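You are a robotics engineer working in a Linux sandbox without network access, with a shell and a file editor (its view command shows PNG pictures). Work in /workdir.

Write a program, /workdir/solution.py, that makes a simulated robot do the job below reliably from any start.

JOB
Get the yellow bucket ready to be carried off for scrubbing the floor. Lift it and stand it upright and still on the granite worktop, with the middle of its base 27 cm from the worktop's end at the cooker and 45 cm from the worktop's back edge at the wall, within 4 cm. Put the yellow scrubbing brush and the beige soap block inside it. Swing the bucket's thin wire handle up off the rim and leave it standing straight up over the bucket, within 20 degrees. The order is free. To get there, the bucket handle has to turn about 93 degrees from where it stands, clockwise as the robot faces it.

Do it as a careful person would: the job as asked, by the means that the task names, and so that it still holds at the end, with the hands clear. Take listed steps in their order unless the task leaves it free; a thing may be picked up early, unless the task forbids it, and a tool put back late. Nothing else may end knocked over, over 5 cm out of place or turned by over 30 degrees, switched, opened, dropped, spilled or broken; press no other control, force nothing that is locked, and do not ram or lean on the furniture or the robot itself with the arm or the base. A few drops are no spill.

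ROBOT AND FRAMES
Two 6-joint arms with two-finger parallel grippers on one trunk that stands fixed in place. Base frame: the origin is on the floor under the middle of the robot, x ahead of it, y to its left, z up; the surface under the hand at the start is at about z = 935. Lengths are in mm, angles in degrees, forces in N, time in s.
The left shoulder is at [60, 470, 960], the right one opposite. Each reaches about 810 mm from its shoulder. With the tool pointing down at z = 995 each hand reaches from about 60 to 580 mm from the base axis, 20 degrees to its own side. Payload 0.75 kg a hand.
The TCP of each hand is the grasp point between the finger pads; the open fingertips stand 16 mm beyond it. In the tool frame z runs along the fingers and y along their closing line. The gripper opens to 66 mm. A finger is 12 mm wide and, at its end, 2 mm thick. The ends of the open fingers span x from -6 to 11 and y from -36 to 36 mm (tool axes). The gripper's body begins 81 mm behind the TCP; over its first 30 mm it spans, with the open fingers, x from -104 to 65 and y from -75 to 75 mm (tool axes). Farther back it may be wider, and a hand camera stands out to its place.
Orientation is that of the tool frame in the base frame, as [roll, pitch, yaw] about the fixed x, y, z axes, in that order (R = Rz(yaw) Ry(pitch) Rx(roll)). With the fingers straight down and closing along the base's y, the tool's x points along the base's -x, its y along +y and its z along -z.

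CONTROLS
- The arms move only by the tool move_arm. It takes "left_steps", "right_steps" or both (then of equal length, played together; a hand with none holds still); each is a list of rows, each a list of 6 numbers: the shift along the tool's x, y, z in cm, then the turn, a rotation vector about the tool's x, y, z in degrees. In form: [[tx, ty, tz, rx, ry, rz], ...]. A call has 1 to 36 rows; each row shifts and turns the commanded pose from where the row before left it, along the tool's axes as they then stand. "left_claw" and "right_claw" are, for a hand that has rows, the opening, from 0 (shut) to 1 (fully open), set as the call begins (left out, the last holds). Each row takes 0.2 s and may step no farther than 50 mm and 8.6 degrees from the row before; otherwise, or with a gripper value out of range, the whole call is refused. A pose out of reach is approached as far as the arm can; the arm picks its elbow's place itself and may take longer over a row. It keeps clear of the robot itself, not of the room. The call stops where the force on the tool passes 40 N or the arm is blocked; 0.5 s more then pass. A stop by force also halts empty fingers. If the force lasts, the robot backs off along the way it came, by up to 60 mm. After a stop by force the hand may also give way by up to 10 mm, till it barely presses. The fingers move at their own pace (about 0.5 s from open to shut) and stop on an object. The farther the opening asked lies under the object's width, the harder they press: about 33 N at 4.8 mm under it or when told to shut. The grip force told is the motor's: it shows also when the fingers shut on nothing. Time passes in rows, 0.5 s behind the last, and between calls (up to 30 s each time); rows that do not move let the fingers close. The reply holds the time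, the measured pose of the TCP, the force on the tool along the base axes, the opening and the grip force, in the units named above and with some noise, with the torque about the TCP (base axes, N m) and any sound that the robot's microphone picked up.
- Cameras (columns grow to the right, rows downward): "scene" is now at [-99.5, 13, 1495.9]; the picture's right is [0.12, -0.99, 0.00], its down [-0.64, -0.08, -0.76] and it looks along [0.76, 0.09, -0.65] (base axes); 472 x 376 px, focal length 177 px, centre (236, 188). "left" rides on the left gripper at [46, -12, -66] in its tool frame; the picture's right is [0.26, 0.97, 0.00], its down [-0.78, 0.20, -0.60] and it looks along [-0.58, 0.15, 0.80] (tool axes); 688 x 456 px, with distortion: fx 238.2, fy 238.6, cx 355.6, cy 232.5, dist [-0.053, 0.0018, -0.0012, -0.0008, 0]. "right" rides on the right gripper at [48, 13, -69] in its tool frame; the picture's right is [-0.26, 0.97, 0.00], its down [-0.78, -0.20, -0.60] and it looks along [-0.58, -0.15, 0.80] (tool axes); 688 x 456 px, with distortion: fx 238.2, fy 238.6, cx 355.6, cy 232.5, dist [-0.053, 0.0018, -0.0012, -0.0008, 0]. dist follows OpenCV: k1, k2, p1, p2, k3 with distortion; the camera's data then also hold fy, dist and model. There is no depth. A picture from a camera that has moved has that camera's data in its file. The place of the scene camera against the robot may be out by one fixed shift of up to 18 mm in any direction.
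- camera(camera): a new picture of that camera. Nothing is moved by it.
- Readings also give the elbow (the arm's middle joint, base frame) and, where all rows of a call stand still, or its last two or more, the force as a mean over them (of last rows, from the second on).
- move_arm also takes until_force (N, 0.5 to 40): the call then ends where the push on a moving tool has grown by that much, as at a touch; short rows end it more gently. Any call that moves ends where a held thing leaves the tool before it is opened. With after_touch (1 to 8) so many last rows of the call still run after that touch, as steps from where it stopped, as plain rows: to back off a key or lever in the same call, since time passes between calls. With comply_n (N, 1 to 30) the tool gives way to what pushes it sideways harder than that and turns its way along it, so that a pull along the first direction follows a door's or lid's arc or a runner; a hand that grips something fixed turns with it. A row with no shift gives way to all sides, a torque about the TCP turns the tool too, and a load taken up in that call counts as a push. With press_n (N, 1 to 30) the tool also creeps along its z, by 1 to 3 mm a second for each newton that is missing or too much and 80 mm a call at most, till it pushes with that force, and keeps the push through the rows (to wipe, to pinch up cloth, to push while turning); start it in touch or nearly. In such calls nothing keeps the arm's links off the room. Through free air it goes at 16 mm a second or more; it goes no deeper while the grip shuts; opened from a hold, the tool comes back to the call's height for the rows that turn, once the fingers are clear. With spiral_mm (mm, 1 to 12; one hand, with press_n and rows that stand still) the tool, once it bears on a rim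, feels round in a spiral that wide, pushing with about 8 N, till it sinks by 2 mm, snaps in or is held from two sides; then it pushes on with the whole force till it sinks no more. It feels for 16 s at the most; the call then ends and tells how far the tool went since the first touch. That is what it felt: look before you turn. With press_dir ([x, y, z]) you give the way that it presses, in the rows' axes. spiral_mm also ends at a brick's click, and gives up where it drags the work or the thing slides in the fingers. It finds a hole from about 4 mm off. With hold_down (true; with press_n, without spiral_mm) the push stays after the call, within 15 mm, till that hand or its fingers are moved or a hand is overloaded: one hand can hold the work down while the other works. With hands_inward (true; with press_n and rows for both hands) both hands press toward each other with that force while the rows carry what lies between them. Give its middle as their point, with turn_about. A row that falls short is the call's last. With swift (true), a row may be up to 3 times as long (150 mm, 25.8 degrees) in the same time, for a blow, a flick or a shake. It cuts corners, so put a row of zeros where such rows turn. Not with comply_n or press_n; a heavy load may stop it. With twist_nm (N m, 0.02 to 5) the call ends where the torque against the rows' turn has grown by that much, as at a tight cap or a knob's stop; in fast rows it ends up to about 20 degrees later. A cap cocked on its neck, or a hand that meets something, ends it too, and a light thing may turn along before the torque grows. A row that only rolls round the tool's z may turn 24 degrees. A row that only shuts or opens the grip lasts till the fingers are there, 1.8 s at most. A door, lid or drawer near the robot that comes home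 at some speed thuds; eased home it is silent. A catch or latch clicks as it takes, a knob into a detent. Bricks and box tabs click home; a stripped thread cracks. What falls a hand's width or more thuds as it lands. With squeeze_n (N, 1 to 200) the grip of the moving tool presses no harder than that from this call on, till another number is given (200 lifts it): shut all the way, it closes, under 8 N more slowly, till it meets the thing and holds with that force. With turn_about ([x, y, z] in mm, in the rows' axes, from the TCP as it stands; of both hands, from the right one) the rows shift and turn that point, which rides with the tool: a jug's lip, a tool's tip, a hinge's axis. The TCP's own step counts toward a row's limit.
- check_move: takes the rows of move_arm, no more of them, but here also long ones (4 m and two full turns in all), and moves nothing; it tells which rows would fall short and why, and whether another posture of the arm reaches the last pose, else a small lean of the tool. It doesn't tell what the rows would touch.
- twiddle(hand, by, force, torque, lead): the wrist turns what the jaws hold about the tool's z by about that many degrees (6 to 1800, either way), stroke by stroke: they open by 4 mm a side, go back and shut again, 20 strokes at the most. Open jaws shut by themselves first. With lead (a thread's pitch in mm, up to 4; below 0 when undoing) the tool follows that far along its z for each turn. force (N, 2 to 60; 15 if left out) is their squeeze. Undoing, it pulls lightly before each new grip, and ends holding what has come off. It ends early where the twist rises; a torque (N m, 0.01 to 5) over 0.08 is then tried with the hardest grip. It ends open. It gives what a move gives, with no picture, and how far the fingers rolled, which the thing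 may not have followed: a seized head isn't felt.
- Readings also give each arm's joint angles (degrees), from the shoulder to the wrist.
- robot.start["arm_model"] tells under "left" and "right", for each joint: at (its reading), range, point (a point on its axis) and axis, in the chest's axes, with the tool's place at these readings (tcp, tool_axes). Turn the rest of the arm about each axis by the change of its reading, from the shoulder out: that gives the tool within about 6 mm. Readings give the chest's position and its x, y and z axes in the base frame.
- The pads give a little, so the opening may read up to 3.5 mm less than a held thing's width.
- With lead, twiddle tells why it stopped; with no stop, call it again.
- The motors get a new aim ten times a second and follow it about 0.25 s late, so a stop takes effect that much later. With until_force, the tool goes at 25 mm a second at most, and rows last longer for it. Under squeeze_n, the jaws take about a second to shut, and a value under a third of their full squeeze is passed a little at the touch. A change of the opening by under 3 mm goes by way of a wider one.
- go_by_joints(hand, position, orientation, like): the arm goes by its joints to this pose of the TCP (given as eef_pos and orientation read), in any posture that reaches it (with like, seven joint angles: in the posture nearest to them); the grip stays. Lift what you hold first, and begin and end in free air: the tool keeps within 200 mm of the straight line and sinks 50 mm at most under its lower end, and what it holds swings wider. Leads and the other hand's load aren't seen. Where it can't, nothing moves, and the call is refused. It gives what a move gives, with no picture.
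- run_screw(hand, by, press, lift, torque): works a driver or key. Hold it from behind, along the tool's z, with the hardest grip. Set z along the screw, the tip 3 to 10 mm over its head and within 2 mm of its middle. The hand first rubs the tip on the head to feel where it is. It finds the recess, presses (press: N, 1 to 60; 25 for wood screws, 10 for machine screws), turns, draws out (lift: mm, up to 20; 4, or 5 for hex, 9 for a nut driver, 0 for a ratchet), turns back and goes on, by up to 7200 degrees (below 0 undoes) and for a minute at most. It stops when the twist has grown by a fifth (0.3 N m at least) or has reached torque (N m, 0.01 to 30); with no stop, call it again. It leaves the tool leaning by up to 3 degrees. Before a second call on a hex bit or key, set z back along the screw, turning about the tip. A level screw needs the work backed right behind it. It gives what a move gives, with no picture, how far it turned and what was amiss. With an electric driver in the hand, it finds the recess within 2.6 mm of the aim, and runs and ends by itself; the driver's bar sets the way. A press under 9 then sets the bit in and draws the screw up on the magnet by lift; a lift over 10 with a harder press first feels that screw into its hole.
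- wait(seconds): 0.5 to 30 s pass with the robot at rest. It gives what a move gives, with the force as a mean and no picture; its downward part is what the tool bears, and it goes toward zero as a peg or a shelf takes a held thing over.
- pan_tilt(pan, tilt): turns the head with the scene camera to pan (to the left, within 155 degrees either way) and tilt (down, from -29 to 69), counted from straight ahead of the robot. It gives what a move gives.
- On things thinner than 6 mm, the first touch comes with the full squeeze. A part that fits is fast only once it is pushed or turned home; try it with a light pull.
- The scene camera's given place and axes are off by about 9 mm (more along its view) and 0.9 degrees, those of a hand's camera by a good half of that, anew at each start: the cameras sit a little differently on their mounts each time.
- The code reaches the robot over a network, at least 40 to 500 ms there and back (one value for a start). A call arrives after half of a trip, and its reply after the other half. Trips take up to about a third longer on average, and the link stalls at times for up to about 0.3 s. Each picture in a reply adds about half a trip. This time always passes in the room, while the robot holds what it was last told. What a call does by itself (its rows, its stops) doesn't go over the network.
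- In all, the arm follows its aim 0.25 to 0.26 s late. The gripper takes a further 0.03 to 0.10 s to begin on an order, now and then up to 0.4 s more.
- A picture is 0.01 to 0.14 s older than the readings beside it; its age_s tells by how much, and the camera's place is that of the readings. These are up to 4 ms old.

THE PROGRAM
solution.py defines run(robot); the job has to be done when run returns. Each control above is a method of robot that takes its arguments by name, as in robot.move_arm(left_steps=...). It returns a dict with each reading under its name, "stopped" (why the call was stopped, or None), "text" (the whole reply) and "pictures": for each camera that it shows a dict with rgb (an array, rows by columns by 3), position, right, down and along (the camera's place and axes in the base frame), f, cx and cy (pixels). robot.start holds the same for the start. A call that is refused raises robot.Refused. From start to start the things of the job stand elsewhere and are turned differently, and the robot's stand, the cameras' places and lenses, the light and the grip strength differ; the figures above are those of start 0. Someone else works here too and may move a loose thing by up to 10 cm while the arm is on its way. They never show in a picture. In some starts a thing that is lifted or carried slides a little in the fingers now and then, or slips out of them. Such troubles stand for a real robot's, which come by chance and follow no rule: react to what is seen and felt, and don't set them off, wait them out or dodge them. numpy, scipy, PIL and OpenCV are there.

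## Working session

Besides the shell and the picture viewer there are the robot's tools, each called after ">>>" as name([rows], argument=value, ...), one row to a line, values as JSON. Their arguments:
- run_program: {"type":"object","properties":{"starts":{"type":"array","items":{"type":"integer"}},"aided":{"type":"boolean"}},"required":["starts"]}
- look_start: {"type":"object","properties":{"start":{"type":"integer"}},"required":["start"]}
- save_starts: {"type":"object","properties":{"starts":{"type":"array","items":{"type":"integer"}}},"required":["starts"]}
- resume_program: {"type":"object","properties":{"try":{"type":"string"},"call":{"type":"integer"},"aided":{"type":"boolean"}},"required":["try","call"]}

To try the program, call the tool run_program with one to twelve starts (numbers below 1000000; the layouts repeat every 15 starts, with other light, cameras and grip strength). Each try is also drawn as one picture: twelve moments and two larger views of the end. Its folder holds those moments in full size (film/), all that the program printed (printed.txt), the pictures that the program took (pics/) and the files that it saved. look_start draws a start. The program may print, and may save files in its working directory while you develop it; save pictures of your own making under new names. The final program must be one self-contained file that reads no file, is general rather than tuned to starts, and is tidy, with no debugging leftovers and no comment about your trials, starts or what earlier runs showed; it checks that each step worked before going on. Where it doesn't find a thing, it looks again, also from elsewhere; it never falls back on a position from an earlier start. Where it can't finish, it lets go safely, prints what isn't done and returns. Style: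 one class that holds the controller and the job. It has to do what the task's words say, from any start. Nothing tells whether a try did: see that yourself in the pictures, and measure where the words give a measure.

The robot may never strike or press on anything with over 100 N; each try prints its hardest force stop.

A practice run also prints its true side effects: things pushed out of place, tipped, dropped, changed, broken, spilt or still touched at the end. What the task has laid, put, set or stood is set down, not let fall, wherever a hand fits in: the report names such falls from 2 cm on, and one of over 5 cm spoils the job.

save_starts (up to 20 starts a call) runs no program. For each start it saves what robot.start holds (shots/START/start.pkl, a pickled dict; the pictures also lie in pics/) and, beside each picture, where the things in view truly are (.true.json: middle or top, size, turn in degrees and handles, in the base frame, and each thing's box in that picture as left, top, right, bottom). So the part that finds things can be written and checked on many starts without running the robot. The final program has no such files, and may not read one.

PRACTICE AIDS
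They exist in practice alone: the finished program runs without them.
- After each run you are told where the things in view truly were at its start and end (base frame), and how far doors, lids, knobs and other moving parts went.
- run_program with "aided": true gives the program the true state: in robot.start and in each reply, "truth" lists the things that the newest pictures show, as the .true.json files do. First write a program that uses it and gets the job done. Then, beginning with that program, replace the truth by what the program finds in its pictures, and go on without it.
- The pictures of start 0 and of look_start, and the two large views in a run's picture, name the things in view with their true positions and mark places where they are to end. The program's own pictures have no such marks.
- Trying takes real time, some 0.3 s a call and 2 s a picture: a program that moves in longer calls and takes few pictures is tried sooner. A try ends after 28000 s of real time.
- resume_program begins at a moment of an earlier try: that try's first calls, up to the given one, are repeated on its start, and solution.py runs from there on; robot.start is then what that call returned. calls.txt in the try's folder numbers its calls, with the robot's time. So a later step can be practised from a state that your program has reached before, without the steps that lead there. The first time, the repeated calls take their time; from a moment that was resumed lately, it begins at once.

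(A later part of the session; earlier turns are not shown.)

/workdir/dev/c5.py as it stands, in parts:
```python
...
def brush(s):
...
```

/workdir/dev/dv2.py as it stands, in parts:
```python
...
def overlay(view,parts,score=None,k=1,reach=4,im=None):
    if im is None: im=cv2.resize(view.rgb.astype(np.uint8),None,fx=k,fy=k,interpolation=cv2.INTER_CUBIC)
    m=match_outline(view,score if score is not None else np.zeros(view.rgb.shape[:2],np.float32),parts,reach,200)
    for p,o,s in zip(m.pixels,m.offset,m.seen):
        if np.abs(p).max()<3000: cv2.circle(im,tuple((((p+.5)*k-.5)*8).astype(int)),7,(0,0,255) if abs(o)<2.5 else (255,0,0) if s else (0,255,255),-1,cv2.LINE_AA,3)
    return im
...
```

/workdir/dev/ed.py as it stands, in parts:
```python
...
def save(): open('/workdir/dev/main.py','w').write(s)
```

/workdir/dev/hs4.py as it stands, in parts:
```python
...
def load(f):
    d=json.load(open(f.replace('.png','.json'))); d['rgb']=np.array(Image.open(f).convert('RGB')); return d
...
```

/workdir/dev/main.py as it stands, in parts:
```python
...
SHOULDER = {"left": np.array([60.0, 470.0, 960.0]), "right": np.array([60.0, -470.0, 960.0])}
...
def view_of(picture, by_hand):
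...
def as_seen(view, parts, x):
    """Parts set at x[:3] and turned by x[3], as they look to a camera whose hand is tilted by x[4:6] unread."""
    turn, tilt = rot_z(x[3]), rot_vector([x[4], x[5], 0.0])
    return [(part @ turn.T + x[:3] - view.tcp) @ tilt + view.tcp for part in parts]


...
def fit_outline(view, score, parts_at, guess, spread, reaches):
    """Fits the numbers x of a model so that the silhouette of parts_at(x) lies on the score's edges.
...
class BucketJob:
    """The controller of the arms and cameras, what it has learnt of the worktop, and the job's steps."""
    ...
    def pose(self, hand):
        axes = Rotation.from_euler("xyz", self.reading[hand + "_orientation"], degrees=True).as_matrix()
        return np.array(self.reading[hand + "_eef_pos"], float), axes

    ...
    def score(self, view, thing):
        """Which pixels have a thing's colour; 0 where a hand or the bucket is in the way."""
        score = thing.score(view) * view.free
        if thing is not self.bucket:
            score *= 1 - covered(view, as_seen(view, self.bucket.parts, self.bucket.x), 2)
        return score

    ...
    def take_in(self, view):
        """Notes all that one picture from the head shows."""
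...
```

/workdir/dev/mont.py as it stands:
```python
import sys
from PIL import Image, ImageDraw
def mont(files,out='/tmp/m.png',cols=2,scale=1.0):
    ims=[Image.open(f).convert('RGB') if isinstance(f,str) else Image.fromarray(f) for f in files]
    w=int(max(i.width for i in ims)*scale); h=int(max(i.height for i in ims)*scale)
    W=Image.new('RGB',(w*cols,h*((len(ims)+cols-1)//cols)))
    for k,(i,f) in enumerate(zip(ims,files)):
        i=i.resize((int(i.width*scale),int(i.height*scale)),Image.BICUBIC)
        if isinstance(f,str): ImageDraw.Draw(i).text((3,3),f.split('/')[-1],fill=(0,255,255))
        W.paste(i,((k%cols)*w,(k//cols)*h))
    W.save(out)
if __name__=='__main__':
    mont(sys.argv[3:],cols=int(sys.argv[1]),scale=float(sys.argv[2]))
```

View /workdir/dev/inside.png

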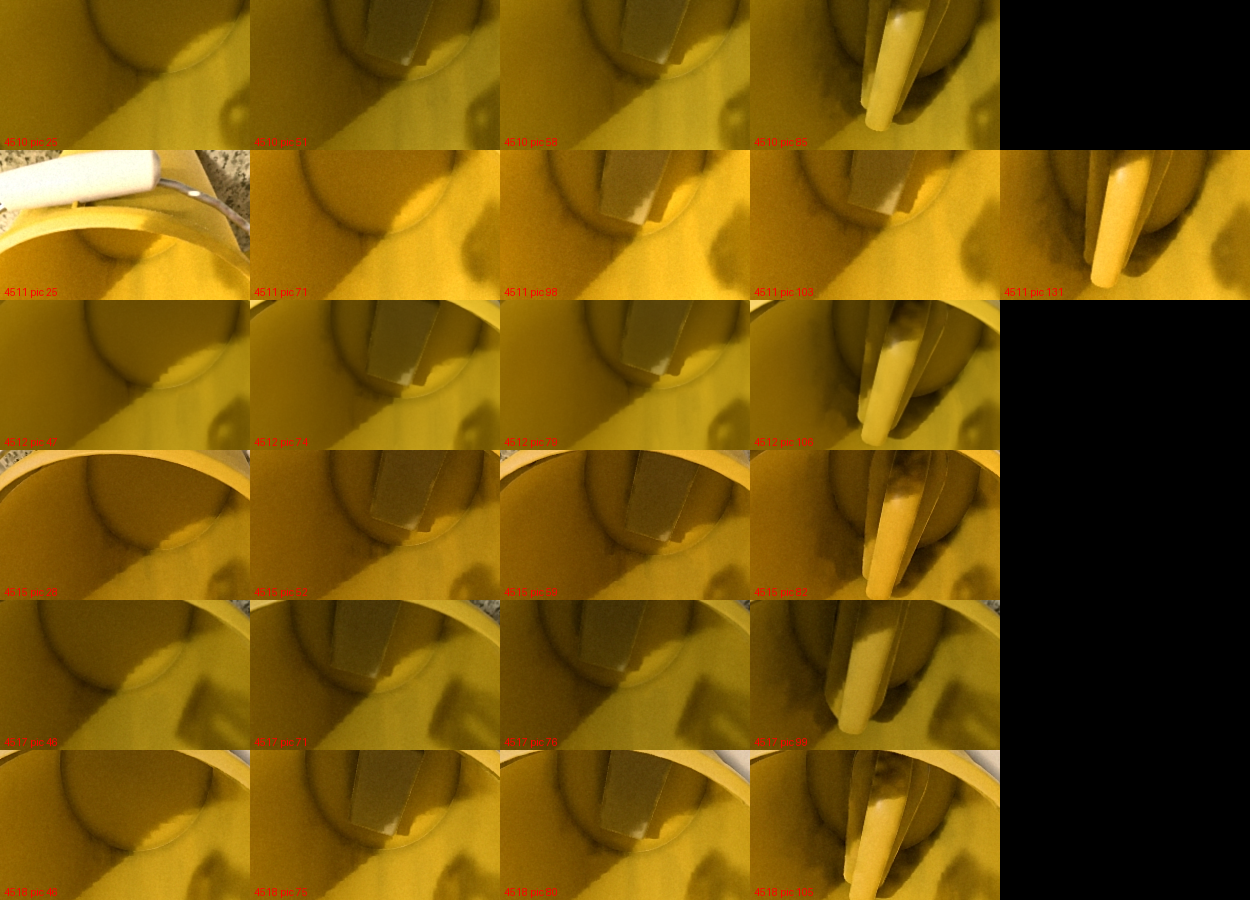

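>>> run_program(starts=[7001,7018,7035,7052,7069,7086,7103,7120,7137,7154])

```text
start 7001: the program ran to its end; ended at 231 s after 127 calls; force stops 0; side effects: none; picture: runs/039_start7001/film.png
truly, at the start (base frame, mm): bucket middle [510.0, -76.0, 1055.0], turned -89.0 degrees; far worktop top [460.0, 120.0, 949.0], turned -90.0 degrees; scrubbing brush middle [528.0, 191.0, 991.0], turned 164.0 degrees; soap block middle [523.0, 306.0, 968.0], turned -146.0 degrees; bucket handle middle [404.0, -78.0, 1139.0], turned to 93.0 degrees (shut 93.0, open -93.0); front left burner knob middle [268.0, -523.0, 832.0], turned to 0.0 degrees (shut 0.0, open 180.0); oven dial middle [268.0, -390.0, 832.0], turned to 0.0 degrees (shut 0.0, open 240.0); back left burner knob middle [268.0, -595.0, 832.0], turned to 0.0 degrees (shut 0.0, open 180.0); middle burner knob middle [268.0, -668.0, 832.0], turned to 0.0 degrees (shut 0.0, open 180.0); cooker glass lid middle [492.0, -725.0, 940.0], turned to -0.0 degrees (shut 0.0, open 90.0); coffee cup middle [692.0, 586.0, 1196.0], turned 71.0 degrees; coffee cup middle [691.0, 619.0, 1051.0], turned 7.0 degrees
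truly, at the end (base frame, mm): bucket middle [450.0, -8.0, 1055.0], turned -126.0 degrees; far worktop top [460.0, 120.0, 949.0], turned -90.0 degrees; scrubbing brush middle [459.0, 4.0, 1032.0], turned 127.0 degrees; soap block middle [442.0, 1.0, 971.0], turned 126.0 degrees; bucket handle middle [448.0, -6.0, 1251.0], turned to 1.5 degrees (shut 93.0, open -93.0); front left burner knob middle [268.0, -523.0, 832.0], turned to 0.0 degrees (shut 0.0, open 180.0); oven dial middle [268.0, -390.0, 832.0], turned to 0.0 degrees (shut 0.0, open 240.0); back left burner knob middle [268.0, -595.0, 832.0], turned to 0.0 degrees (shut 0.0, open 180.0); middle burner knob middle [268.0, -668.0, 832.0], turned to 0.0 degrees (shut 0.0, open 180.0); cooker glass lid middle [492.0, -725.0, 940.0], turned to -0.0 degrees (shut 0.0, open 90.0); coffee cup middle [692.0, 586.0, 1196.0], turned 71.0 degrees; coffee cup middle [691.0, 619.0, 1051.0], turned 7.0 degrees; microwave time dial middle [621.0, 763.0, 1119.0], turned to -0.0 degrees (shut 0.0, open 330.0); microwave stop button middle [602.0, 776.0, 1054.0], slid to -0.0 (shut 0.0, open 3.0)
truly, parts that move: bucket handle turns from 93 (shut) to -93 (open) degrees: 93 at the start, -2.8 to 93 on the way, 1.5 at the end; front left burner knob turns from 0 (shut) to 180 (open) degrees: 0 at the start, 0 to 0 on the way, 0 at the end; oven dial turns from 0 (shut) to 240 (open) degrees: 0 at the start, 0 to 0 on the way, 0 at the end; back left burner knob turns from 0 (shut) to 180 (open) degrees: 0 at the start, 0 to 0 on the way, 0 at the end; middle burner knob turns from 0 (shut) to 180 (open) degrees: 0 at the start, 0 to 0 on the way, 0 at the end; cooker glass lid turns from 0 (shut) to 90 (open) degrees: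 -0 at the start, -0 to -0 on the way, -0 at the end; microwave time dial turns from 0 (shut) to 330 (open) degrees: -0 at the start, -0 to -0 on the way, -0 at the end; microwave stop button slides from 0 (shut) to 3 (open) mm: -0 at the start, -0 to -0 on the way, -0 at the end
The bucket stands ready.

start 7018: the program ran to its end; ended at 305 s after 137 calls; force stops 0; side effects: none; picture: runs/039_start7018/film.png
truly, at the start (base frame, mm): bucket middle [479.0, -114.0, 1055.0], turned -171.0 degrees; far worktop top [460.0, 170.0, 949.0], turned -90.0 degrees; scrubbing brush middle [491.0, 363.0, 991.0], turned 79.0 degrees; soap block middle [335.0, 333.0, 968.0], turned -179.0 degrees; bucket handle middle [462.0, -9.0, 1139.0], turned to 93.0 degrees (shut 93.0, open -93.0); front left burner knob middle [268.0, -473.0, 832.0], turned to 0.0 degrees (shut 0.0, open 180.0); back left burner knob middle [268.0, -545.0, 832.0], turned to 0.0 degrees (shut 0.0, open 180.0); oven dial middle [268.0, -340.0, 832.0], turned to 0.0 degrees (shut 0.0, open 240.0); cooker glass lid middle [492.0, -675.0, 940.0], turned to -0.0 degrees (shut 0.0, open 90.0); middle burner knob middle [268.0, -618.0, 832.0], turned to 0.0 degrees (shut 0.0, open 180.0); coffee cup middle [692.0, 636.0, 1196.0], turned 71.0 degrees
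truly, at the end (base frame, mm): bucket middle [450.0, 44.0, 1055.0], turned -164.0 degrees; far worktop top [460.0, 170.0, 949.0], turned -90.0 degrees; scrubbing brush middle [453.0, 49.0, 1032.0], turned -48.0 degrees; bucket handle middle [449.0, 47.0, 1251.0], turned to 1.5 degrees (shut 93.0, open -93.0); front left burner knob middle [268.0, -473.0, 832.0], turned to 0.0 degrees (shut 0.0, open 180.0); back left burner knob middle [268.0, -545.0, 832.0], turned to 0.0 degrees (shut 0.0, open 180.0); oven dial middle [268.0, -340.0, 832.0], turned to 0.0 degrees (shut 0.0, open 240.0); cooker glass lid middle [492.0, -675.0, 940.0], turned to -0.0 degrees (shut 0.0, open 90.0); middle burner knob middle [268.0, -618.0, 832.0], turned to 0.0 degrees (shut 0.0, open 180.0); coffee cup middle [692.0, 636.0, 1196.0], turned 71.0 degrees
truly, parts that move: bucket handle turns from 93 (shut) to -93 (open) degrees: 93 at the start, -3.5 to 93 on the way, 1.5 at the end; front left burner knob turns from 0 (shut) to 180 (open) degrees: 0 at the start, 0 to 0 on the way, 0 at the end; back left burner knob turns from 0 (shut) to 180 (open) degrees: 0 at the start, 0 to 0 on the way, 0 at the end; oven dial turns from 0 (shut) to 240 (open) degrees: 0 at the start, 0 to 0 on the way, 0 at the end; cooker glass lid turns from 0 (shut) to 90 (open) degrees: -0 at the start, -0 to -0 on the way, -0 at the end; middle burner knob turns from 0 (shut) to 180 (open) degrees: 0 at the start, 0 to 0 on the way, 0 at the end; top green drawer slides from 0 (shut) to 390 (open) mm: 0 at the start, 0 to 0 on the way, 0 at the end
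Trying again: stopped in row 17 (left hand): the held thing left the tool; the commanded pose is now the measured one
Trying again: the brush is not where it was
The bucket stands ready.

start 7035: the program ran to its end; ended at 221 s after 120 calls; force stops 0; side effects: none; picture: runs/039_start7035/film.png
truly, at the start (base frame, mm): bucket middle [470.0, -140.0, 1055.0], turned 180.0 degrees; far worktop top [510.0, 170.0, 949.0], turned -90.0 degrees; scrubbing brush middle [575.0, 287.0, 991.0], turned 91.0 degrees; soap block middle [439.0, 344.0, 968.0], turned -25.0 degrees; bucket handle middle [470.0, -34.0, 1139.0], turned to 93.0 degrees (shut 93.0, open -93.0); front left burner knob middle [318.0, -473.0, 832.0], turned to 0.0 degrees (shut 0.0, open 180.0); back left burner knob middle [318.0, -545.0, 832.0], turned to 0.0 degrees (shut 0.0, open 180.0); oven dial middle [318.0, -340.0, 832.0], turned to 0.0 degrees (shut 0.0, open 240.0); middle burner knob middle [318.0, -618.0, 832.0], turned to 0.0 degrees (shut 0.0, open 180.0); cooker glass lid middle [542.0, -675.0, 940.0], turned to -0.0 degrees (shut 0.0, open 90.0); oven light button middle [323.0, -750.0, 850.0], slid to -0.0 (shut 0.0, open 3.0)
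truly, at the end (base frame, mm): bucket middle [510.0, 56.0, 1055.0], turned -172.0 degrees; far worktop top [510.0, 170.0, 949.0], turned -90.0 degrees; scrubbing brush middle [498.0, 45.0, 1032.0], turned 138.0 degrees; soap block middle [502.0, 64.0, 971.0], turned -43.0 degrees; bucket handle middle [511.0, 52.0, 1251.0], turned to -2.5 degrees (shut 93.0, open -93.0); front left burner knob middle [318.0, -473.0, 832.0], turned to 0.0 degrees (shut 0.0, open 180.0); back left burner knob middle [318.0, -545.0, 832.0], turned to 0.0 degrees (shut 0.0, open 180.0); oven dial middle [318.0, -340.0, 832.0], turned to 0.0 degrees (shut 0.0, open 240.0); middle burner knob middle [318.0, -618.0, 832.0], turned to 0.0 degrees (shut 0.0, open 180.0); cooker glass lid middle [542.0, -675.0, 940.0], turned to -0.0 degrees (shut 0.0, open 90.0); oven light button middle [323.0, -750.0, 850.0], slid to -0.0 (shut 0.0, open 3.0)
truly, parts that move: bucket handle turns from 93 (shut) to -93 (open) degrees: 93 at the start, -2.5 to 93 on the way, -2.5 at the end; front left burner knob turns from 0 (shut) to 180 (open) degrees: 0 at the start, 0 to 0 on the way, 0 at the end; back left burner knob turns from 0 (shut) to 180 (open) degrees: 0 at the start, 0 to 0 on the way, 0 at the end; oven dial turns from 0 (shut) to 240 (open) degrees: 0 at the start, 0 to 0 on the way, 0 at the end; middle burner knob turns from 0 (shut) to 180 (open) degrees: 0 at the start, 0 to 0 on the way, 0 at the end; cooker glass lid turns from 0 (shut) to 90 (open) degrees: -0 at the start, -0 to -0 on the way, -0 at the end; oven light button slides from 0 (shut) to 3 (open) mm: -0 at the start, -0 to -0 on the way, -0 at the end; top green drawer slides from 0 (shut) to 390 (open) mm: 0 at the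 start, 0 to 0 on the way, 0 at the end
Trying again: the bucket is not where it was
The bucket stands ready.

start 7052: the program ran to its end; ended at 400 s after 194 calls; force stops 0; side effects: none; picture: runs/039_start7052/film.png
truly, at the start (base frame, mm): bucket middle [523.0, -45.0, 1055.0], turned -74.0 degrees; far worktop top [510.0, 170.0, 949.0], turned -90.0 degrees; scrubbing brush middle [579.0, 289.0, 991.0], turned -34.0 degrees; soap block middle [386.0, 355.0, 968.0], turned 180.0 degrees; bucket handle middle [421.0, -74.0, 1139.0], turned to 93.0 degrees (shut 93.0, open -93.0); front left burner knob middle [318.0, -473.0, 832.0], turned to 0.0 degrees (shut 0.0, open 180.0); back left burner knob middle [318.0, -545.0, 832.0], turned to 0.0 degrees (shut 0.0, open 180.0); oven dial middle [318.0, -340.0, 832.0], turned to 0.0 degrees (shut 0.0, open 240.0); middle burner knob middle [318.0, -618.0, 832.0], turned to 0.0 degrees (shut 0.0, open 180.0); cooker glass lid middle [542.0, -675.0, 940.0], turned to -0.0 degrees (shut 0.0, open 90.0); oven light button middle [323.0, -750.0, 850.0], slid to -0.0 (shut 0.0, open 3.0)
truly, at the end (base frame, mm): bucket middle [508.0, 49.0, 1055.0], turned -113.0 degrees; far worktop top [510.0, 170.0, 949.0], turned -90.0 degrees; scrubbing brush middle [503.0, 50.0, 1032.0], turned -44.0 degrees; bucket handle middle [507.0, 49.0, 1251.0], turned to 0.5 degrees (shut 93.0, open -93.0); front left burner knob middle [318.0, -473.0, 832.0], turned to 0.0 degrees (shut 0.0, open 180.0); back left burner knob middle [318.0, -545.0, 832.0], turned to 0.0 degrees (shut 0.0, open 180.0); oven dial middle [318.0, -340.0, 832.0], turned to 0.0 degrees (shut 0.0, open 240.0); middle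 burner knob middle [318.0, -618.0, 832.0], turned to 0.0 degrees (shut 0.0, open 180.0); cooker glass lid middle [542.0, -675.0, 940.0], turned to -0.0 degrees (shut 0.0, open 90.0); oven light button middle [323.0, -750.0, 850.0], slid to -0.0 (shut 0.0, open 3.0)
truly, parts that move: bucket handle turns from 93 (shut) to -93 (open) degrees: 93 at the start, -4.7 to 93 on the way, 0.5 at the end; front left burner knob turns from 0 (shut) to 180 (open) degrees: 0 at the start, 0 to 0 on the way, 0 at the end; back left burner knob turns from 0 (shut) to 180 (open) degrees: 0 at the start, 0 to 0 on the way, 0 at the end; oven dial turns from 0 (shut) to 240 (open) degrees: 0 at the start, 0 to 0 on the way, 0 at the end; middle burner knob turns from 0 (shut) to 180 (open) degrees: 0 at the start, 0 to 0 on the way, 0 at the end; cooker glass lid turns from 0 (shut) to 90 (open) degrees: -0 at the start, -0 to -0 on the way, -0 at the end; oven light button slides from 0 (shut) to 3 (open) mm: -0 at the start, -0 to -0 on the way, -0 at the end; top green drawer slides from 0 (shut) to 390 (open) mm: 0 at the start, 0 to 0 on the way, 0 at the end
Trying again: the brush is not where it was
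Trying again: the brush is not where it was
Trying again: the brush is not where it was
Trying again: the brush is not where it was
Trying again: the brush is not where it was
Trying again: the brush is not where it was
The bucket stands ready.

start 7069: the program ran to its end; ended at 308 s after 138 calls; force stops 0; side effects: none; picture: runs/039_start7069/film.png
truly, at the start (base frame, mm): bucket middle [503.0, -98.0, 1055.0], turned 80.0 degrees; far worktop top [510.0, 170.0, 949.0], turned -90.0 degrees; scrubbing brush middle [652.0, 336.0, 991.0], turned 25.0 degrees; soap block middle [483.0, 268.0, 968.0], turned -42.0 degrees; bucket handle middle [608.0, -116.0, 1139.0], turned to 93.0 degrees (shut 93.0, open -93.0); front left burner knob middle [318.0, -473.0, 832.0], turned to 0.0 degrees (shut 0.0, open 180.0); back left burner knob middle [318.0, -545.0, 832.0], turned to 0.0 degrees (shut 0.0, open 180.0); oven dial middle [318.0, -340.0, 832.0], turned to 0.0 degrees (shut 0.0, open 240.0); middle burner knob middle [318.0, -618.0, 832.0], turned to 0.0 degrees (shut 0.0, open 180.0); cooker glass lid middle [542.0, -675.0, 940.0], turned to -0.0 degrees (shut 0.0, open 90.0); oven light button middle [323.0, -750.0, 850.0], slid to -0.0 (shut 0.0, open 3.0)
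truly, at the end (base frame, mm): bucket middle [507.0, 53.0, 1055.0], turned -146.0 degrees; far worktop top [510.0, 170.0, 949.0], turned -90.0 degrees; scrubbing brush middle [498.0, 45.0, 1032.0], turned -46.0 degrees; soap block middle [503.0, 58.0, 971.0], turned -44.0 degrees; bucket handle middle [506.0, 55.0, 1251.0], turned to 1.2 degrees (shut 93.0, open -93.0); front left burner knob middle [318.0, -473.0, 832.0], turned to 0.0 degrees (shut 0.0, open 180.0); back left burner knob middle [318.0, -545.0, 832.0], turned to 0.0 degrees (shut 0.0, open 180.0); oven dial middle [318.0, -340.0, 832.0], turned to 0.0 degrees (shut 0.0, open 240.0); middle burner knob middle [318.0, -618.0, 832.0], turned to 0.0 degrees (shut 0.0, open 180.0); cooker glass lid middle [542.0, -675.0, 940.0], turned to -0.0 degrees (shut 0.0, open 90.0); oven light button middle [323.0, -750.0, 850.0], slid to -0.0 (shut 0.0, open 3.0)
truly, parts that move: bucket handle turns from 93 (shut) to -93 (open) degrees: 93 at the start, 0.4 to 93 on the way, 1.2 at the end; front left burner knob turns from 0 (shut) to 180 (open) degrees: 0 at the start, 0 to 0 on the way, 0 at the end; back left burner knob turns from 0 (shut) to 180 (open) degrees: 0 at the start, 0 to 0 on the way, 0 at the end; oven dial turns from 0 (shut) to 240 (open) degrees: 0 at the start, 0 to 0 on the way, 0 at the end; middle burner knob turns from 0 (shut) to 180 (open) degrees: 0 at the start, 0 to 0 on the way, 0 at the end; cooker glass lid turns from 0 (shut) to 90 (open) degrees: -0 at the start, -0 to -0 on the way, -0 at the end; oven light button slides from 0 (shut) to 3 (open) mm: -0 at the start, -0 to -0 on the way, -0 at the end; top green drawer slides from 0 (shut) to 390 (open) mm: 0 at the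 start, 0 to 0 on the way, 0 at the end
Trying again: no hand can carry the bucket by its rim
Trying again: stopped in row 5 (left hand): the held thing left the tool; the commanded pose is now the measured one
The bucket stands ready.

start 7086: the program ran to its end; ended at 212 s after 110 calls; force stops 0; side effects: none; picture: runs/039_start7086/film.png
truly, at the start (base frame, mm): bucket middle [502.0, -136.0, 1055.0], turned 80.0 degrees; far worktop top [460.0, 120.0, 949.0], turned -90.0 degrees; scrubbing brush middle [571.0, 310.0, 991.0], turned -116.0 degrees; soap block middle [419.0, 319.0, 968.0], turned -143.0 degrees; front left burner knob middle [268.0, -523.0, 832.0], turned to 0.0 degrees (shut 0.0, open 180.0); oven dial middle [268.0, -390.0, 832.0], turned to 0.0 degrees (shut 0.0, open 240.0); back left burner knob middle [268.0, -595.0, 832.0], turned to 0.0 degrees (shut 0.0, open 180.0); middle burner knob middle [268.0, -668.0, 832.0], turned to 0.0 degrees (shut 0.0, open 180.0); cooker glass lid middle [492.0, -725.0, 940.0], turned to -0.0 degrees (shut 0.0, open 90.0); coffee cup middle [692.0, 586.0, 1196.0], turned 71.0 degrees; coffee cup middle [691.0, 619.0, 1051.0], turned 7.0 degrees; microwave time dial middle [621.0, 763.0, 1119.0], turned to -0.0 degrees (shut 0.0, open 330.0)
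truly, at the end (base frame, mm): bucket middle [444.0, 3.0, 1055.0], turned -173.0 degrees; far worktop top [460.0, 120.0, 949.0], turned -90.0 degrees; scrubbing brush middle [440.0, 6.0, 1032.0], turned 153.0 degrees; soap block middle [434.0, 5.0, 971.0], turned 153.0 degrees; bucket handle middle [444.0, 4.0, 1251.0], turned to 0.4 degrees (shut 93.0, open -93.0); front left burner knob middle [268.0, -523.0, 832.0], turned to 0.0 degrees (shut 0.0, open 180.0); oven dial middle [268.0, -390.0, 832.0], turned to 0.0 degrees (shut 0.0, open 240.0); back left burner knob middle [268.0, -595.0, 832.0], turned to 0.0 degrees (shut 0.0, open 180.0); middle burner knob middle [268.0, -668.0, 832.0], turned to 0.0 degrees (shut 0.0, open 180.0); cooker glass lid middle [492.0, -725.0, 940.0], turned to -0.0 degrees (shut 0.0, open 90.0); coffee cup middle [692.0, 586.0, 1196.0], turned 71.0 degrees; coffee cup middle [691.0, 619.0, 1051.0], turned 7.0 degrees
truly, parts that move: front left burner knob turns from 0 (shut) to 180 (open) degrees: 0 at the start, 0 to 0 on the way, 0 at the end; oven dial turns from 0 (shut) to 240 (open) degrees: 0 at the start, 0 to 0 on the way, 0 at the end; back left burner knob turns from 0 (shut) to 180 (open) degrees: 0 at the start, 0 to 0 on the way, 0 at the end; middle burner knob turns from 0 (shut) to 180 (open) degrees: 0 at the start, 0 to 0 on the way, 0 at the end; cooker glass lid turns from 0 (shut) to 90 (open) degrees: -0 at the start, -0 to -0 on the way, -0 at the end; microwave time dial turns from 0 (shut) to 330 (open) degrees: -0 at the start, -0 to -0 on the way, -0 at the end; bucket handle turns from 93 (shut) to -93 (open) degrees: 93 at the start, 0.4 to 93 on the way, 0.4 at the end; top green drawer slides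 from 0 (shut) to 390 (open) mm: 0 at the start, 0 to 0 on the way, 0 at the end
Trying again: no hand can carry the bucket by its rim
The bucket stands ready.

start 7103: the program ran to its end; ended at 312 s after 156 calls; force stops 0; side effects: none; picture: runs/039_start7103/film.png
truly, at the start (base frame, mm): bucket middle [490.0, -62.0, 1055.0], turned 75.0 degrees; far worktop top [510.0, 170.0, 949.0], turned -90.0 degrees; scrubbing brush middle [631.0, 372.0, 991.0], turned -77.0 degrees; soap block middle [429.0, 298.0, 968.0], turned 18.0 degrees; front left burner knob middle [318.0, -473.0, 832.0], turned to 0.0 degrees (shut 0.0, open 180.0); back left burner knob middle [318.0, -545.0, 832.0], turned to 0.0 degrees (shut 0.0, open 180.0); oven dial middle [318.0, -340.0, 832.0], turned to 0.0 degrees (shut 0.0, open 240.0); middle burner knob middle [318.0, -618.0, 832.0], turned to 0.0 degrees (shut 0.0, open 180.0); cooker glass lid middle [542.0, -675.0, 940.0], turned to -0.0 degrees (shut 0.0, open 90.0); oven light button middle [323.0, -750.0, 850.0], slid to -0.0 (shut 0.0, open 3.0)
truly, at the end (base frame, mm): bucket middle [504.0, 44.0, 1055.0], turned -167.0 degrees; far worktop top [510.0, 170.0, 949.0], turned -90.0 degrees; scrubbing brush middle [508.0, 49.0, 1032.0], turned -41.0 degrees; soap block middle [498.0, 48.0, 971.0], turned 138.0 degrees; bucket handle middle [504.0, 43.0, 1251.0], turned to -0.9 degrees (shut 93.0, open -93.0); front left burner knob middle [318.0, -473.0, 832.0], turned to 0.0 degrees (shut 0.0, open 180.0); back left burner knob middle [318.0, -545.0, 832.0], turned to 0.0 degrees (shut 0.0, open 180.0); oven dial middle [318.0, -340.0, 832.0], turned to 0.0 degrees (shut 0.0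, open 240.0); middle burner knob middle [318.0, -618.0, 832.0], turned to 0.0 degrees (shut 0.0, open 180.0); cooker glass lid middle [542.0, -675.0, 940.0], turned to -0.0 degrees (shut 0.0, open 90.0); oven light button middle [323.0, -750.0, 850.0], slid to -0.0 (shut 0.0, open 3.0)
truly, parts that move: front left burner knob turns from 0 (shut) to 180 (open) degrees: 0 at the start, 0 to 0 on the way, 0 at the end; back left burner knob turns from 0 (shut) to 180 (open) degrees: 0 at the start, 0 to 0 on the way, 0 at the end; oven dial turns from 0 (shut) to 240 (open) degrees: 0 at the start, 0 to 0 on the way, 0 at the end; middle burner knob turns from 0 (shut) to 180 (open) degrees: 0 at the start, 0 to 0 on the way, 0 at the end; cooker glass lid turns from 0 (shut) to 90 (open) degrees: -0 at the start, -0 to -0 on the way, -0 at the end; oven light button slides from 0 (shut) to 3 (open) mm: -0 at the start, -0 to -0 on the way, -0 at the end; bucket handle turns from 93 (shut) to -93 (open) degrees: 93 at the start, -3.3 to 93 on the way, -0.9 at the end; top green drawer slides from 0 (shut) to 390 (open) mm: 0 at the start, 0 to 0 on the way, 0 at the end
Trying again: the bucket has been moved
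The bucket stands ready.

start 7120: the program ran to its end; ended at 210 s after 119 calls; force stops 0; side effects: none; picture: runs/039_start7120/film.png
truly, at the start (base frame, mm): bucket middle [479.0, -55.0, 1055.0], turned -160.0 degrees; far worktop top [460.0, 170.0, 949.0], turned -90.0 degrees; scrubbing brush middle [607.0, 391.0, 991.0], turned -151.0 degrees; soap block middle [371.0, 259.0, 968.0], turned -159.0 degrees; bucket handle middle [442.0, 45.0, 1139.0], turned to 93.0 degrees (shut 93.0, open -93.0); front left burner knob middle [268.0, -473.0, 832.0], turned to 0.0 degrees (shut 0.0, open 180.0); back left burner knob middle [268.0, -545.0, 832.0], turned to 0.0 degrees (shut 0.0, open 180.0); oven dial middle [268.0, -340.0, 832.0], turned to 0.0 degrees (shut 0.0, open 240.0); cooker glass lid middle [492.0, -675.0, 940.0], turned to -0.0 degrees (shut 0.0, open 90.0); middle burner knob middle [268.0, -618.0, 832.0], turned to 0.0 degrees (shut 0.0, open 180.0); coffee cup middle [692.0, 636.0, 1196.0], turned 71.0 degrees
truly, at the end (base frame, mm): bucket middle [452.0, 58.0, 1055.0], turned -130.0 degrees; far worktop top [460.0, 170.0, 949.0], turned -90.0 degrees; scrubbing brush middle [454.0, 56.0, 1032.0], turned 127.0 degrees; soap block middle [452.0, 65.0, 971.0], turned 130.0 degrees; bucket handle middle [452.0, 58.0, 1251.0], turned to 0.2 degrees (shut 93.0, open -93.0); front left burner knob middle [268.0, -473.0, 832.0], turned to 0.0 degrees (shut 0.0, open 180.0); back left burner knob middle [268.0, -545.0, 832.0], turned to 0.0 degrees (shut 0.0, open 180.0); oven dial middle [268.0, -340.0, 832.0], turned to 0.0 degrees (shut 0.0, open 240.0); cooker glass lid middle [492.0, -675.0, 940.0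], turned to -0.0 degrees (shut 0.0, open 90.0); middle burner knob middle [268.0, -618.0, 832.0], turned to 0.0 degrees (shut 0.0, open 180.0); coffee cup middle [692.0, 636.0, 1196.0], turned 71.0 degrees
truly, parts that move: bucket handle turns from 93 (shut) to -93 (open) degrees: 93 at the start, 0.1 to 93 on the way, 0.2 at the end; front left burner knob turns from 0 (shut) to 180 (open) degrees: 0 at the start, 0 to 0 on the way, 0 at the end; back left burner knob turns from 0 (shut) to 180 (open) degrees: 0 at the start, 0 to 0 on the way, 0 at the end; oven dial turns from 0 (shut) to 240 (open) degrees: 0 at the start, 0 to 0 on the way, 0 at the end; cooker glass lid turns from 0 (shut) to 90 (open) degrees: -0 at the start, -0 to -0 on the way, -0 at the end; middle burner knob turns from 0 (shut) to 180 (open) degrees: 0 at the start, 0 to 0 on the way, 0 at the end; top green drawer slides from 0 (shut) to 390 (open) mm: 0 at the start, 0 to 0 on the way, 0 at the end
The bucket stands ready.

start 7137: the program ran to its end; ended at 212 s after 113 calls; force stops 0; side effects: none; picture: runs/039_start7137/film.png
truly, at the start (base frame, mm): bucket middle [476.0, -78.0, 1055.0], turned 8.0 degrees; far worktop top [460.0, 220.0, 949.0], turned -90.0 degrees; scrubbing brush middle [520.0, 409.0, 991.0], turned 161.0 degrees; soap block middle [331.0, 386.0, 968.0], turned -42.0 degrees; bucket handle middle [491.0, -183.0, 1139.0], turned to 93.0 degrees (shut 93.0, open -93.0); cooker glass lid middle [492.0, -625.0, 940.0], turned to -0.0 degrees (shut 0.0, open 90.0); back left burner knob middle [268.0, -495.0, 832.0], turned to 0.0 degrees (shut 0.0, open 180.0); front left burner knob middle [268.0, -423.0, 832.0],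 turned to 0.0 degrees (shut 0.0, open 180.0); middle burner knob middle [268.0, -568.0, 832.0], turned to 0.0 degrees (shut 0.0, open 180.0); oven dial middle [268.0, -290.0, 832.0], turned to 0.0 degrees (shut 0.0, open 240.0); coffee cup middle [692.0, 686.0, 1196.0], turned 71.0 degrees
truly, at the end (base frame, mm): bucket middle [455.0, 97.0, 1055.0], turned -106.0 degrees; far worktop top [460.0, 220.0, 949.0], turned -90.0 degrees; scrubbing brush middle [448.0, 99.0, 1032.0], turned 132.0 degrees; bucket handle middle [454.0, 98.0, 1251.0], turned to 0.3 degrees (shut 93.0, open -93.0); back left burner knob middle [268.0, -495.0, 832.0], turned to 0.0 degrees (shut 0.0, open 180.0); cooker glass lid middle [492.0, -625.0, 940.0], turned to -0.0 degrees (shut 0.0, open 90.0); front left burner knob middle [268.0, -423.0, 832.0], turned to 0.0 degrees (shut 0.0, open 180.0); middle burner knob middle [268.0, -568.0, 832.0], turned to 0.0 degrees (shut 0.0, open 180.0); oven dial middle [268.0, -290.0, 832.0], turned to 0.0 degrees (shut 0.0, open 240.0); coffee cup middle [692.0, 686.0, 1196.0], turned 71.0 degrees
truly, parts that move: bucket handle turns from 93 (shut) to -93 (open) degrees: 93 at the start, -2.5 to 93 on the way, 0.3 at the end; cooker glass lid turns from 0 (shut) to 90 (open) degrees: -0 at the start, -0 to -0 on the way, -0 at the end; back left burner knob turns from 0 (shut) to 180 (open) degrees: 0 at the start, 0 to 0 on the way, 0 at the end; front left burner knob turns from 0 (shut) to 180 (open) degrees: 0 at the start, 0 to 0 on the way, 0 at the end; middle burner knob turns from 0 (shut) to 180 (open) degrees: 0 at the start, 0 to 0 on the way, 0 at the end; oven dial turns from 0 (shut) to 240 (open) degrees: 0 at the start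, 0 to 0 on the way, 0 at the end; top green drawer slides from 0 (shut) to 390 (open) mm: 0 at the start, 0 to 0 on the way, 0 at the end
The bucket stands ready.

start 7154: the program ran to its end; ended at 224 s after 109 calls; force stops 0; side effects: none; picture: runs/039_start7154/film.png
truly, at the start (base frame, mm): bucket middle [480.0, -69.0, 1055.0], turned 90.0 degrees; far worktop top [510.0, 220.0, 949.0], turned -90.0 degrees; scrubbing brush middle [530.0, 324.0, 991.0], turned 20.0 degrees; soap block middle [392.0, 309.0, 968.0], turned 84.0 degrees; back left burner knob middle [318.0, -495.0, 832.0], turned to 0.0 degrees (shut 0.0, open 180.0); front left burner knob middle [318.0, -423.0, 832.0], turned to 0.0 degrees (shut 0.0, open 180.0); middle burner knob middle [318.0, -568.0, 832.0], turned to 0.0 degrees (shut 0.0, open 180.0); cooker glass lid middle [542.0, -625.0, 940.0], turned to -0.0 degrees (shut 0.0, open 90.0); oven dial middle [318.0, -290.0, 832.0], turned to 0.0 degrees (shut 0.0, open 240.0); oven light button middle [323.0, -700.0, 850.0], slid to -0.0 (shut 0.0, open 3.0)
truly, at the end (base frame, mm): bucket middle [507.0, 98.0, 1055.0], turned -166.0 degrees; far worktop top [510.0, 220.0, 949.0], turned -90.0 degrees; scrubbing brush middle [510.0, 101.0, 1032.0], turned -43.0 degrees; bucket handle middle [508.0, 97.0, 1251.0], turned to -0.7 degrees (shut 93.0, open -93.0); back left burner knob middle [318.0, -495.0, 832.0], turned to 0.0 degrees (shut 0.0, open 180.0); front left burner knob middle [318.0, -423.0, 832.0], turned to 0.0 degrees (shut 0.0, open 180.0); middle burner knob middle [318.0, -568.0, 832.0], turned to 0.0 degrees (shut 0.0, open 180.0); cooker glass lid middle [542.0, -625.0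, 940.0], turned to -0.0 degrees (shut 0.0, open 90.0); oven dial middle [318.0, -290.0, 832.0], turned to 0.0 degrees (shut 0.0, open 240.0); oven light button middle [323.0, -700.0, 850.0], slid to -0.0 (shut 0.0, open 3.0)
truly, parts that move: back left burner knob turns from 0 (shut) to 180 (open) degrees: 0 at the start, 0 to 0 on the way, 0 at the end; front left burner knob turns from 0 (shut) to 180 (open) degrees: 0 at the start, 0 to 0 on the way, 0 at the end; middle burner knob turns from 0 (shut) to 180 (open) degrees: 0 at the start, 0 to 0 on the way, 0 at the end; cooker glass lid turns from 0 (shut) to 90 (open) degrees: -0 at the start, -0 to -0 on the way, -0 at the end; oven dial turns from 0 (shut) to 240 (open) degrees: 0 at the start, 0 to 0 on the way, 0 at the end; oven light button slides from 0 (shut) to 3 (open) mm: -0 at the start, -0 to -0 on the way, -0 at the end; bucket handle turns from 93 (shut) to -93 (open) degrees: 93 at the start, -3.5 to 93 on the way, -0.7 at the end; top green drawer slides from 0 (shut) to 390 (open) mm: 0 at the start, 0 to 0 on the way, 0 at the end
The bucket stands ready.
```

```bash
cd /workdir/runs && cmp ../dev/main.py ../solution.py; ls 039_start7052/pics/*.png | xargs -n1 basename | tr '\n' ' ' | sed 's/.png//g'; echo; cat 039_start7052/pics/$(ls 039_start7052/pics | grep left.json | tail -1); ls 039_start7052
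```

```text
000_left 000_right 000_scene 001_scene 002_left 003_scene 007_right 010_right 023_scene 026_left 028_left 040_scene 043_left 044_left 047_left 049_left 051_left 054_left 059_scene 067_left 068_left 070_scene 072_left 073_left 076_left 078_left 083_scene 085_left 086_left 089_left 091_left 093_left 096_left 101_scene 103_left 104_left 107_left 109_left 114_scene 116_left 117_left 119_left 122_left 124_left 126_left 131_scene 133_left 134_left 136_left 139_left 143_scene 145_left 146_left 148_left 150_left 153_left 156_left 160_scene 162_left 163_left 165_left 167_left 173_left 175_left 179_scene 186_left 187_left 190_scene 192_left 195_left 199_left 200_left 204_left 210_scene 217_scene 223_scene 
{"position": [292.2, 256.0, 1251.7], "right": [0.6556, 0.0866, 0.7502], "down": [-0.5824, -0.5744, 0.5752], "along": [0.4807, -0.814, -0.3261], "f": 238.2, "cx": 355.6, "cy": 232.5, "fy": 238.6, "dist": [-0.053, 0.0018, -0.0012, -0.0008, 0], "model": "radial", "age_s": 0.104}calls.txt
film
film.png
pics
printed.txt
solution.py
```

View /workdir/runs/039_start7018/film.png

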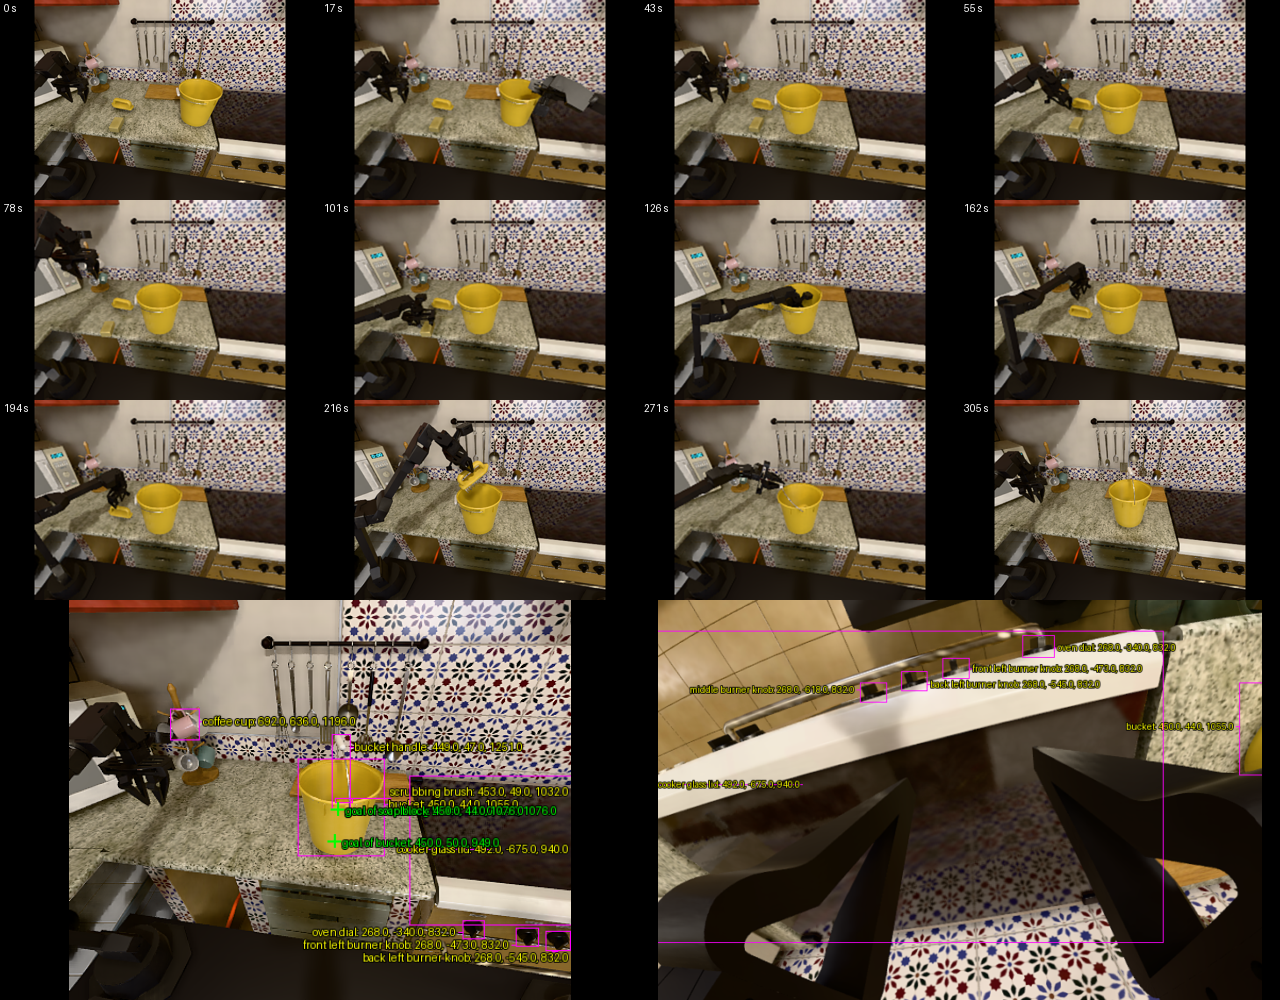

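```bash
cd /workdir/dev && cat > m7052.py <<'EOF'
from PIL import Image, ImageDraw
ns=[76,78,91,93,96,109,124,126,139,156,173,175]
W,H=344,228
im=Image.new('RGB',(W*4,H*3))
for i,n in enumerate(ns):
    t=Image.open(f'/workdir/runs/039_start7052/pics/{n:03d}_left.png').resize((W,H)); ImageDraw.Draw(t).text((4,4),str(n),fill=(255,0,0)); im.paste(t,(i%4*W,i//4*H))
im.save('m.png')
EOF
python m7052.py
```

```text
(no output)
```

View /workdir/dev/m.png

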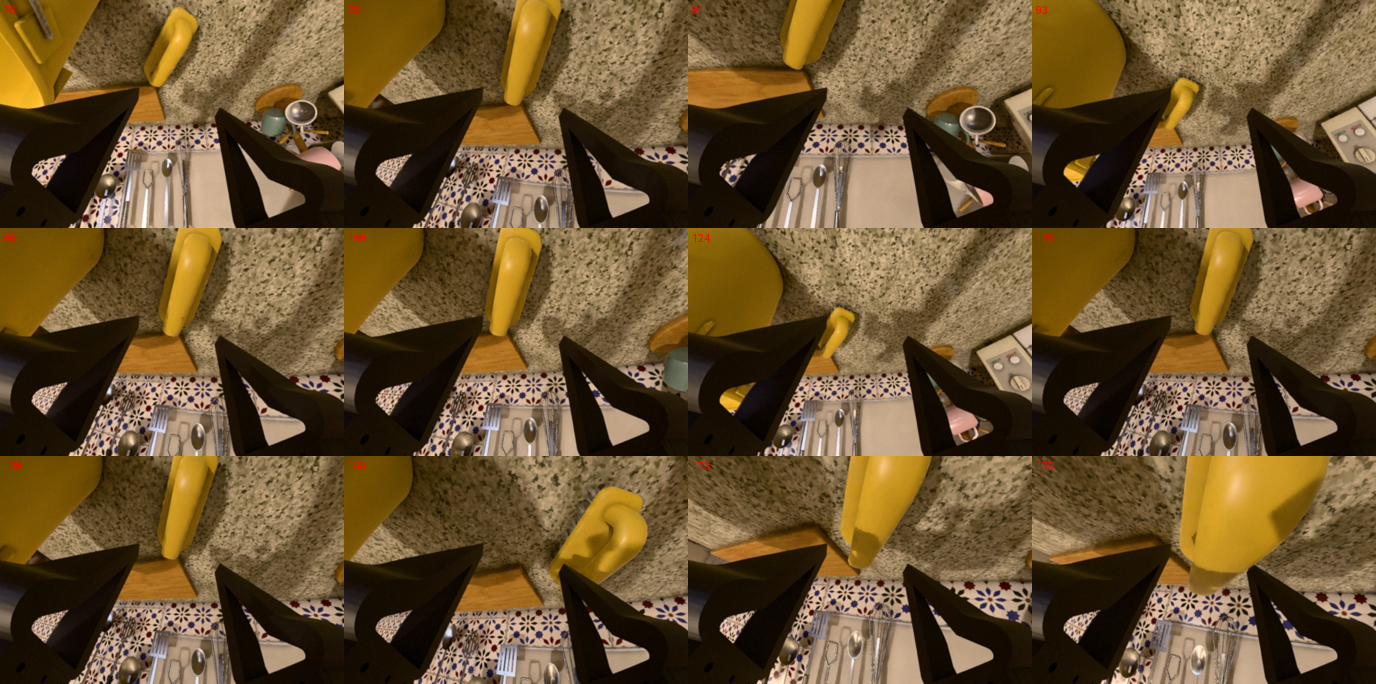

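```bash
cd /workdir/dev && cat > off.py <<'EOF'
exec(open('dv2.py').read())
def pic(d,n,cam):
    j=json.load(open(f'{d}/pics/{n:03d}_{cam}.json')); j['rgb']=np.array(Image.open(f'{d}/pics/{n:03d}_{cam}.png').convert('RGB')); return j
S0=pickle.load(open('../shots/0/start.pkl','rb'))
class Replay:
    """Feeds a run's saved pictures to the job; the hand's pose is derived from its camera's."""
    def __init__(s,d):
        s.d=d; s.start=dict(S0); s.job=BucketJob(s); s.rel={}
        for h in SHOULDER:
            v=view_of(pic(d,0,h),True); p,r=s.job.pose(h); s.rel[h]=((v.eye-p)@r, r.T@v.axes)
    def camera(s,camera): return {'pictures':{camera:s.p}}
    def look(s,n,cam,w=66.0):
        s.p=pic(s.d,n,cam)
        if cam in SHOULDER:
            v=view_of(s.p,True); r=v.axes@s.rel[cam][1].T
            s.job.reading={**s.job.reading,cam+'_eef_pos':v.eye-r@s.rel[cam][0],cam+'_orientation':Rotation.from_matrix(r).as_euler('xyz',degrees=True),cam+'_gripper_width':w}
        return s.job.look(cam)
EOF
cat > o1.py <<'EOF'
exec(open('off.py').read())
R=Replay('/workdir/runs/039_start7052'); j=R.job
R.look(1,'scene'); R.look(2,'left'); j.take_in(R.look(3,'scene'))
for n in (43,44,47,49,51,54,67,68,72,73): R.look(n,'left')
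j.take_in(R.look(70,'scene')); print(j.brush.x, {k:(len(v),np.median(v,0)) for k,v in j.granite.items()}, j.mount['left'])
ims=[]
for n in (76,78,109):
    v=R.look(n,'left'); sc=j.score(v,j.brush)
    f=fit_outline(v,sc,lambda x:as_seen(v,j.brush.parts,x),j.brush.x,j.brush.spread,(40,20,10,5,3)); print(n,f.x,f.quality)
    if n==76: j.brush.x=f.x
    a=overlay(v,as_seen(v,j.brush.parts,f.x),sc)[:260,220:500]; b=np.dstack([((sc+1)*127).astype(np.uint8)]*3)[:260,220:500]; ims.append(np.vstack([a,b]))
    if n==78:
        for p in ((100,350),(100,325),(100,390),(60,410),(180,340),(200,340),(100,440),(230,340),(100,290)): print(p,[round(float(getattr(v,k)[p]),2) for k in ('light','red','blue','warmth')])
Image.fromarray(np.hstack(ims)).save('m.png')
EOF
OMP_NUM_THREADS=1 python o1.py
```

```text
[572.8 291.3 949.  327.8   0.   -0. ] {'scene': (2342, array([136. , 114.2,  78.9], dtype=float32)), 'left': (1506, array([154. , 130. ,  92.3], dtype=float32))} namespace(x=array([ 2.3, -0.9,  0.6]), quality=np.float64(0.6494047510370908))
76 [564.7 274.1 951.  323.7   0.4   0.1] 0.5370684938076986
78 [579.9 279.6 954.5 323.    0.6   0.2] 0.408027888313891
(100, 350) [1.21, 1.14, 0.34, 0.8]
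(100, 325) [0.59, 1.22, 0.19, 0.42]
(100, 390) [0.73, 1.2, 0.25, 0.5]
(60, 410) [0.53, 1.21, 0.09, 0.41]
(180, 340) [1.18, 1.15, 0.32, 0.8]
(200, 340) [1.14, 1.15, 0.31, 0.79]
(100, 440) [0.56, 1.06, 0.7, 0.11]
(230, 340) [0.72, 1.34, 0.32, 0.45]
(100, 290) [0.53, 1.13, 0.68, 0.1]
109 [573.6 283.  957.  325.5   0.8  -0.1] 0.49548545551835055
```

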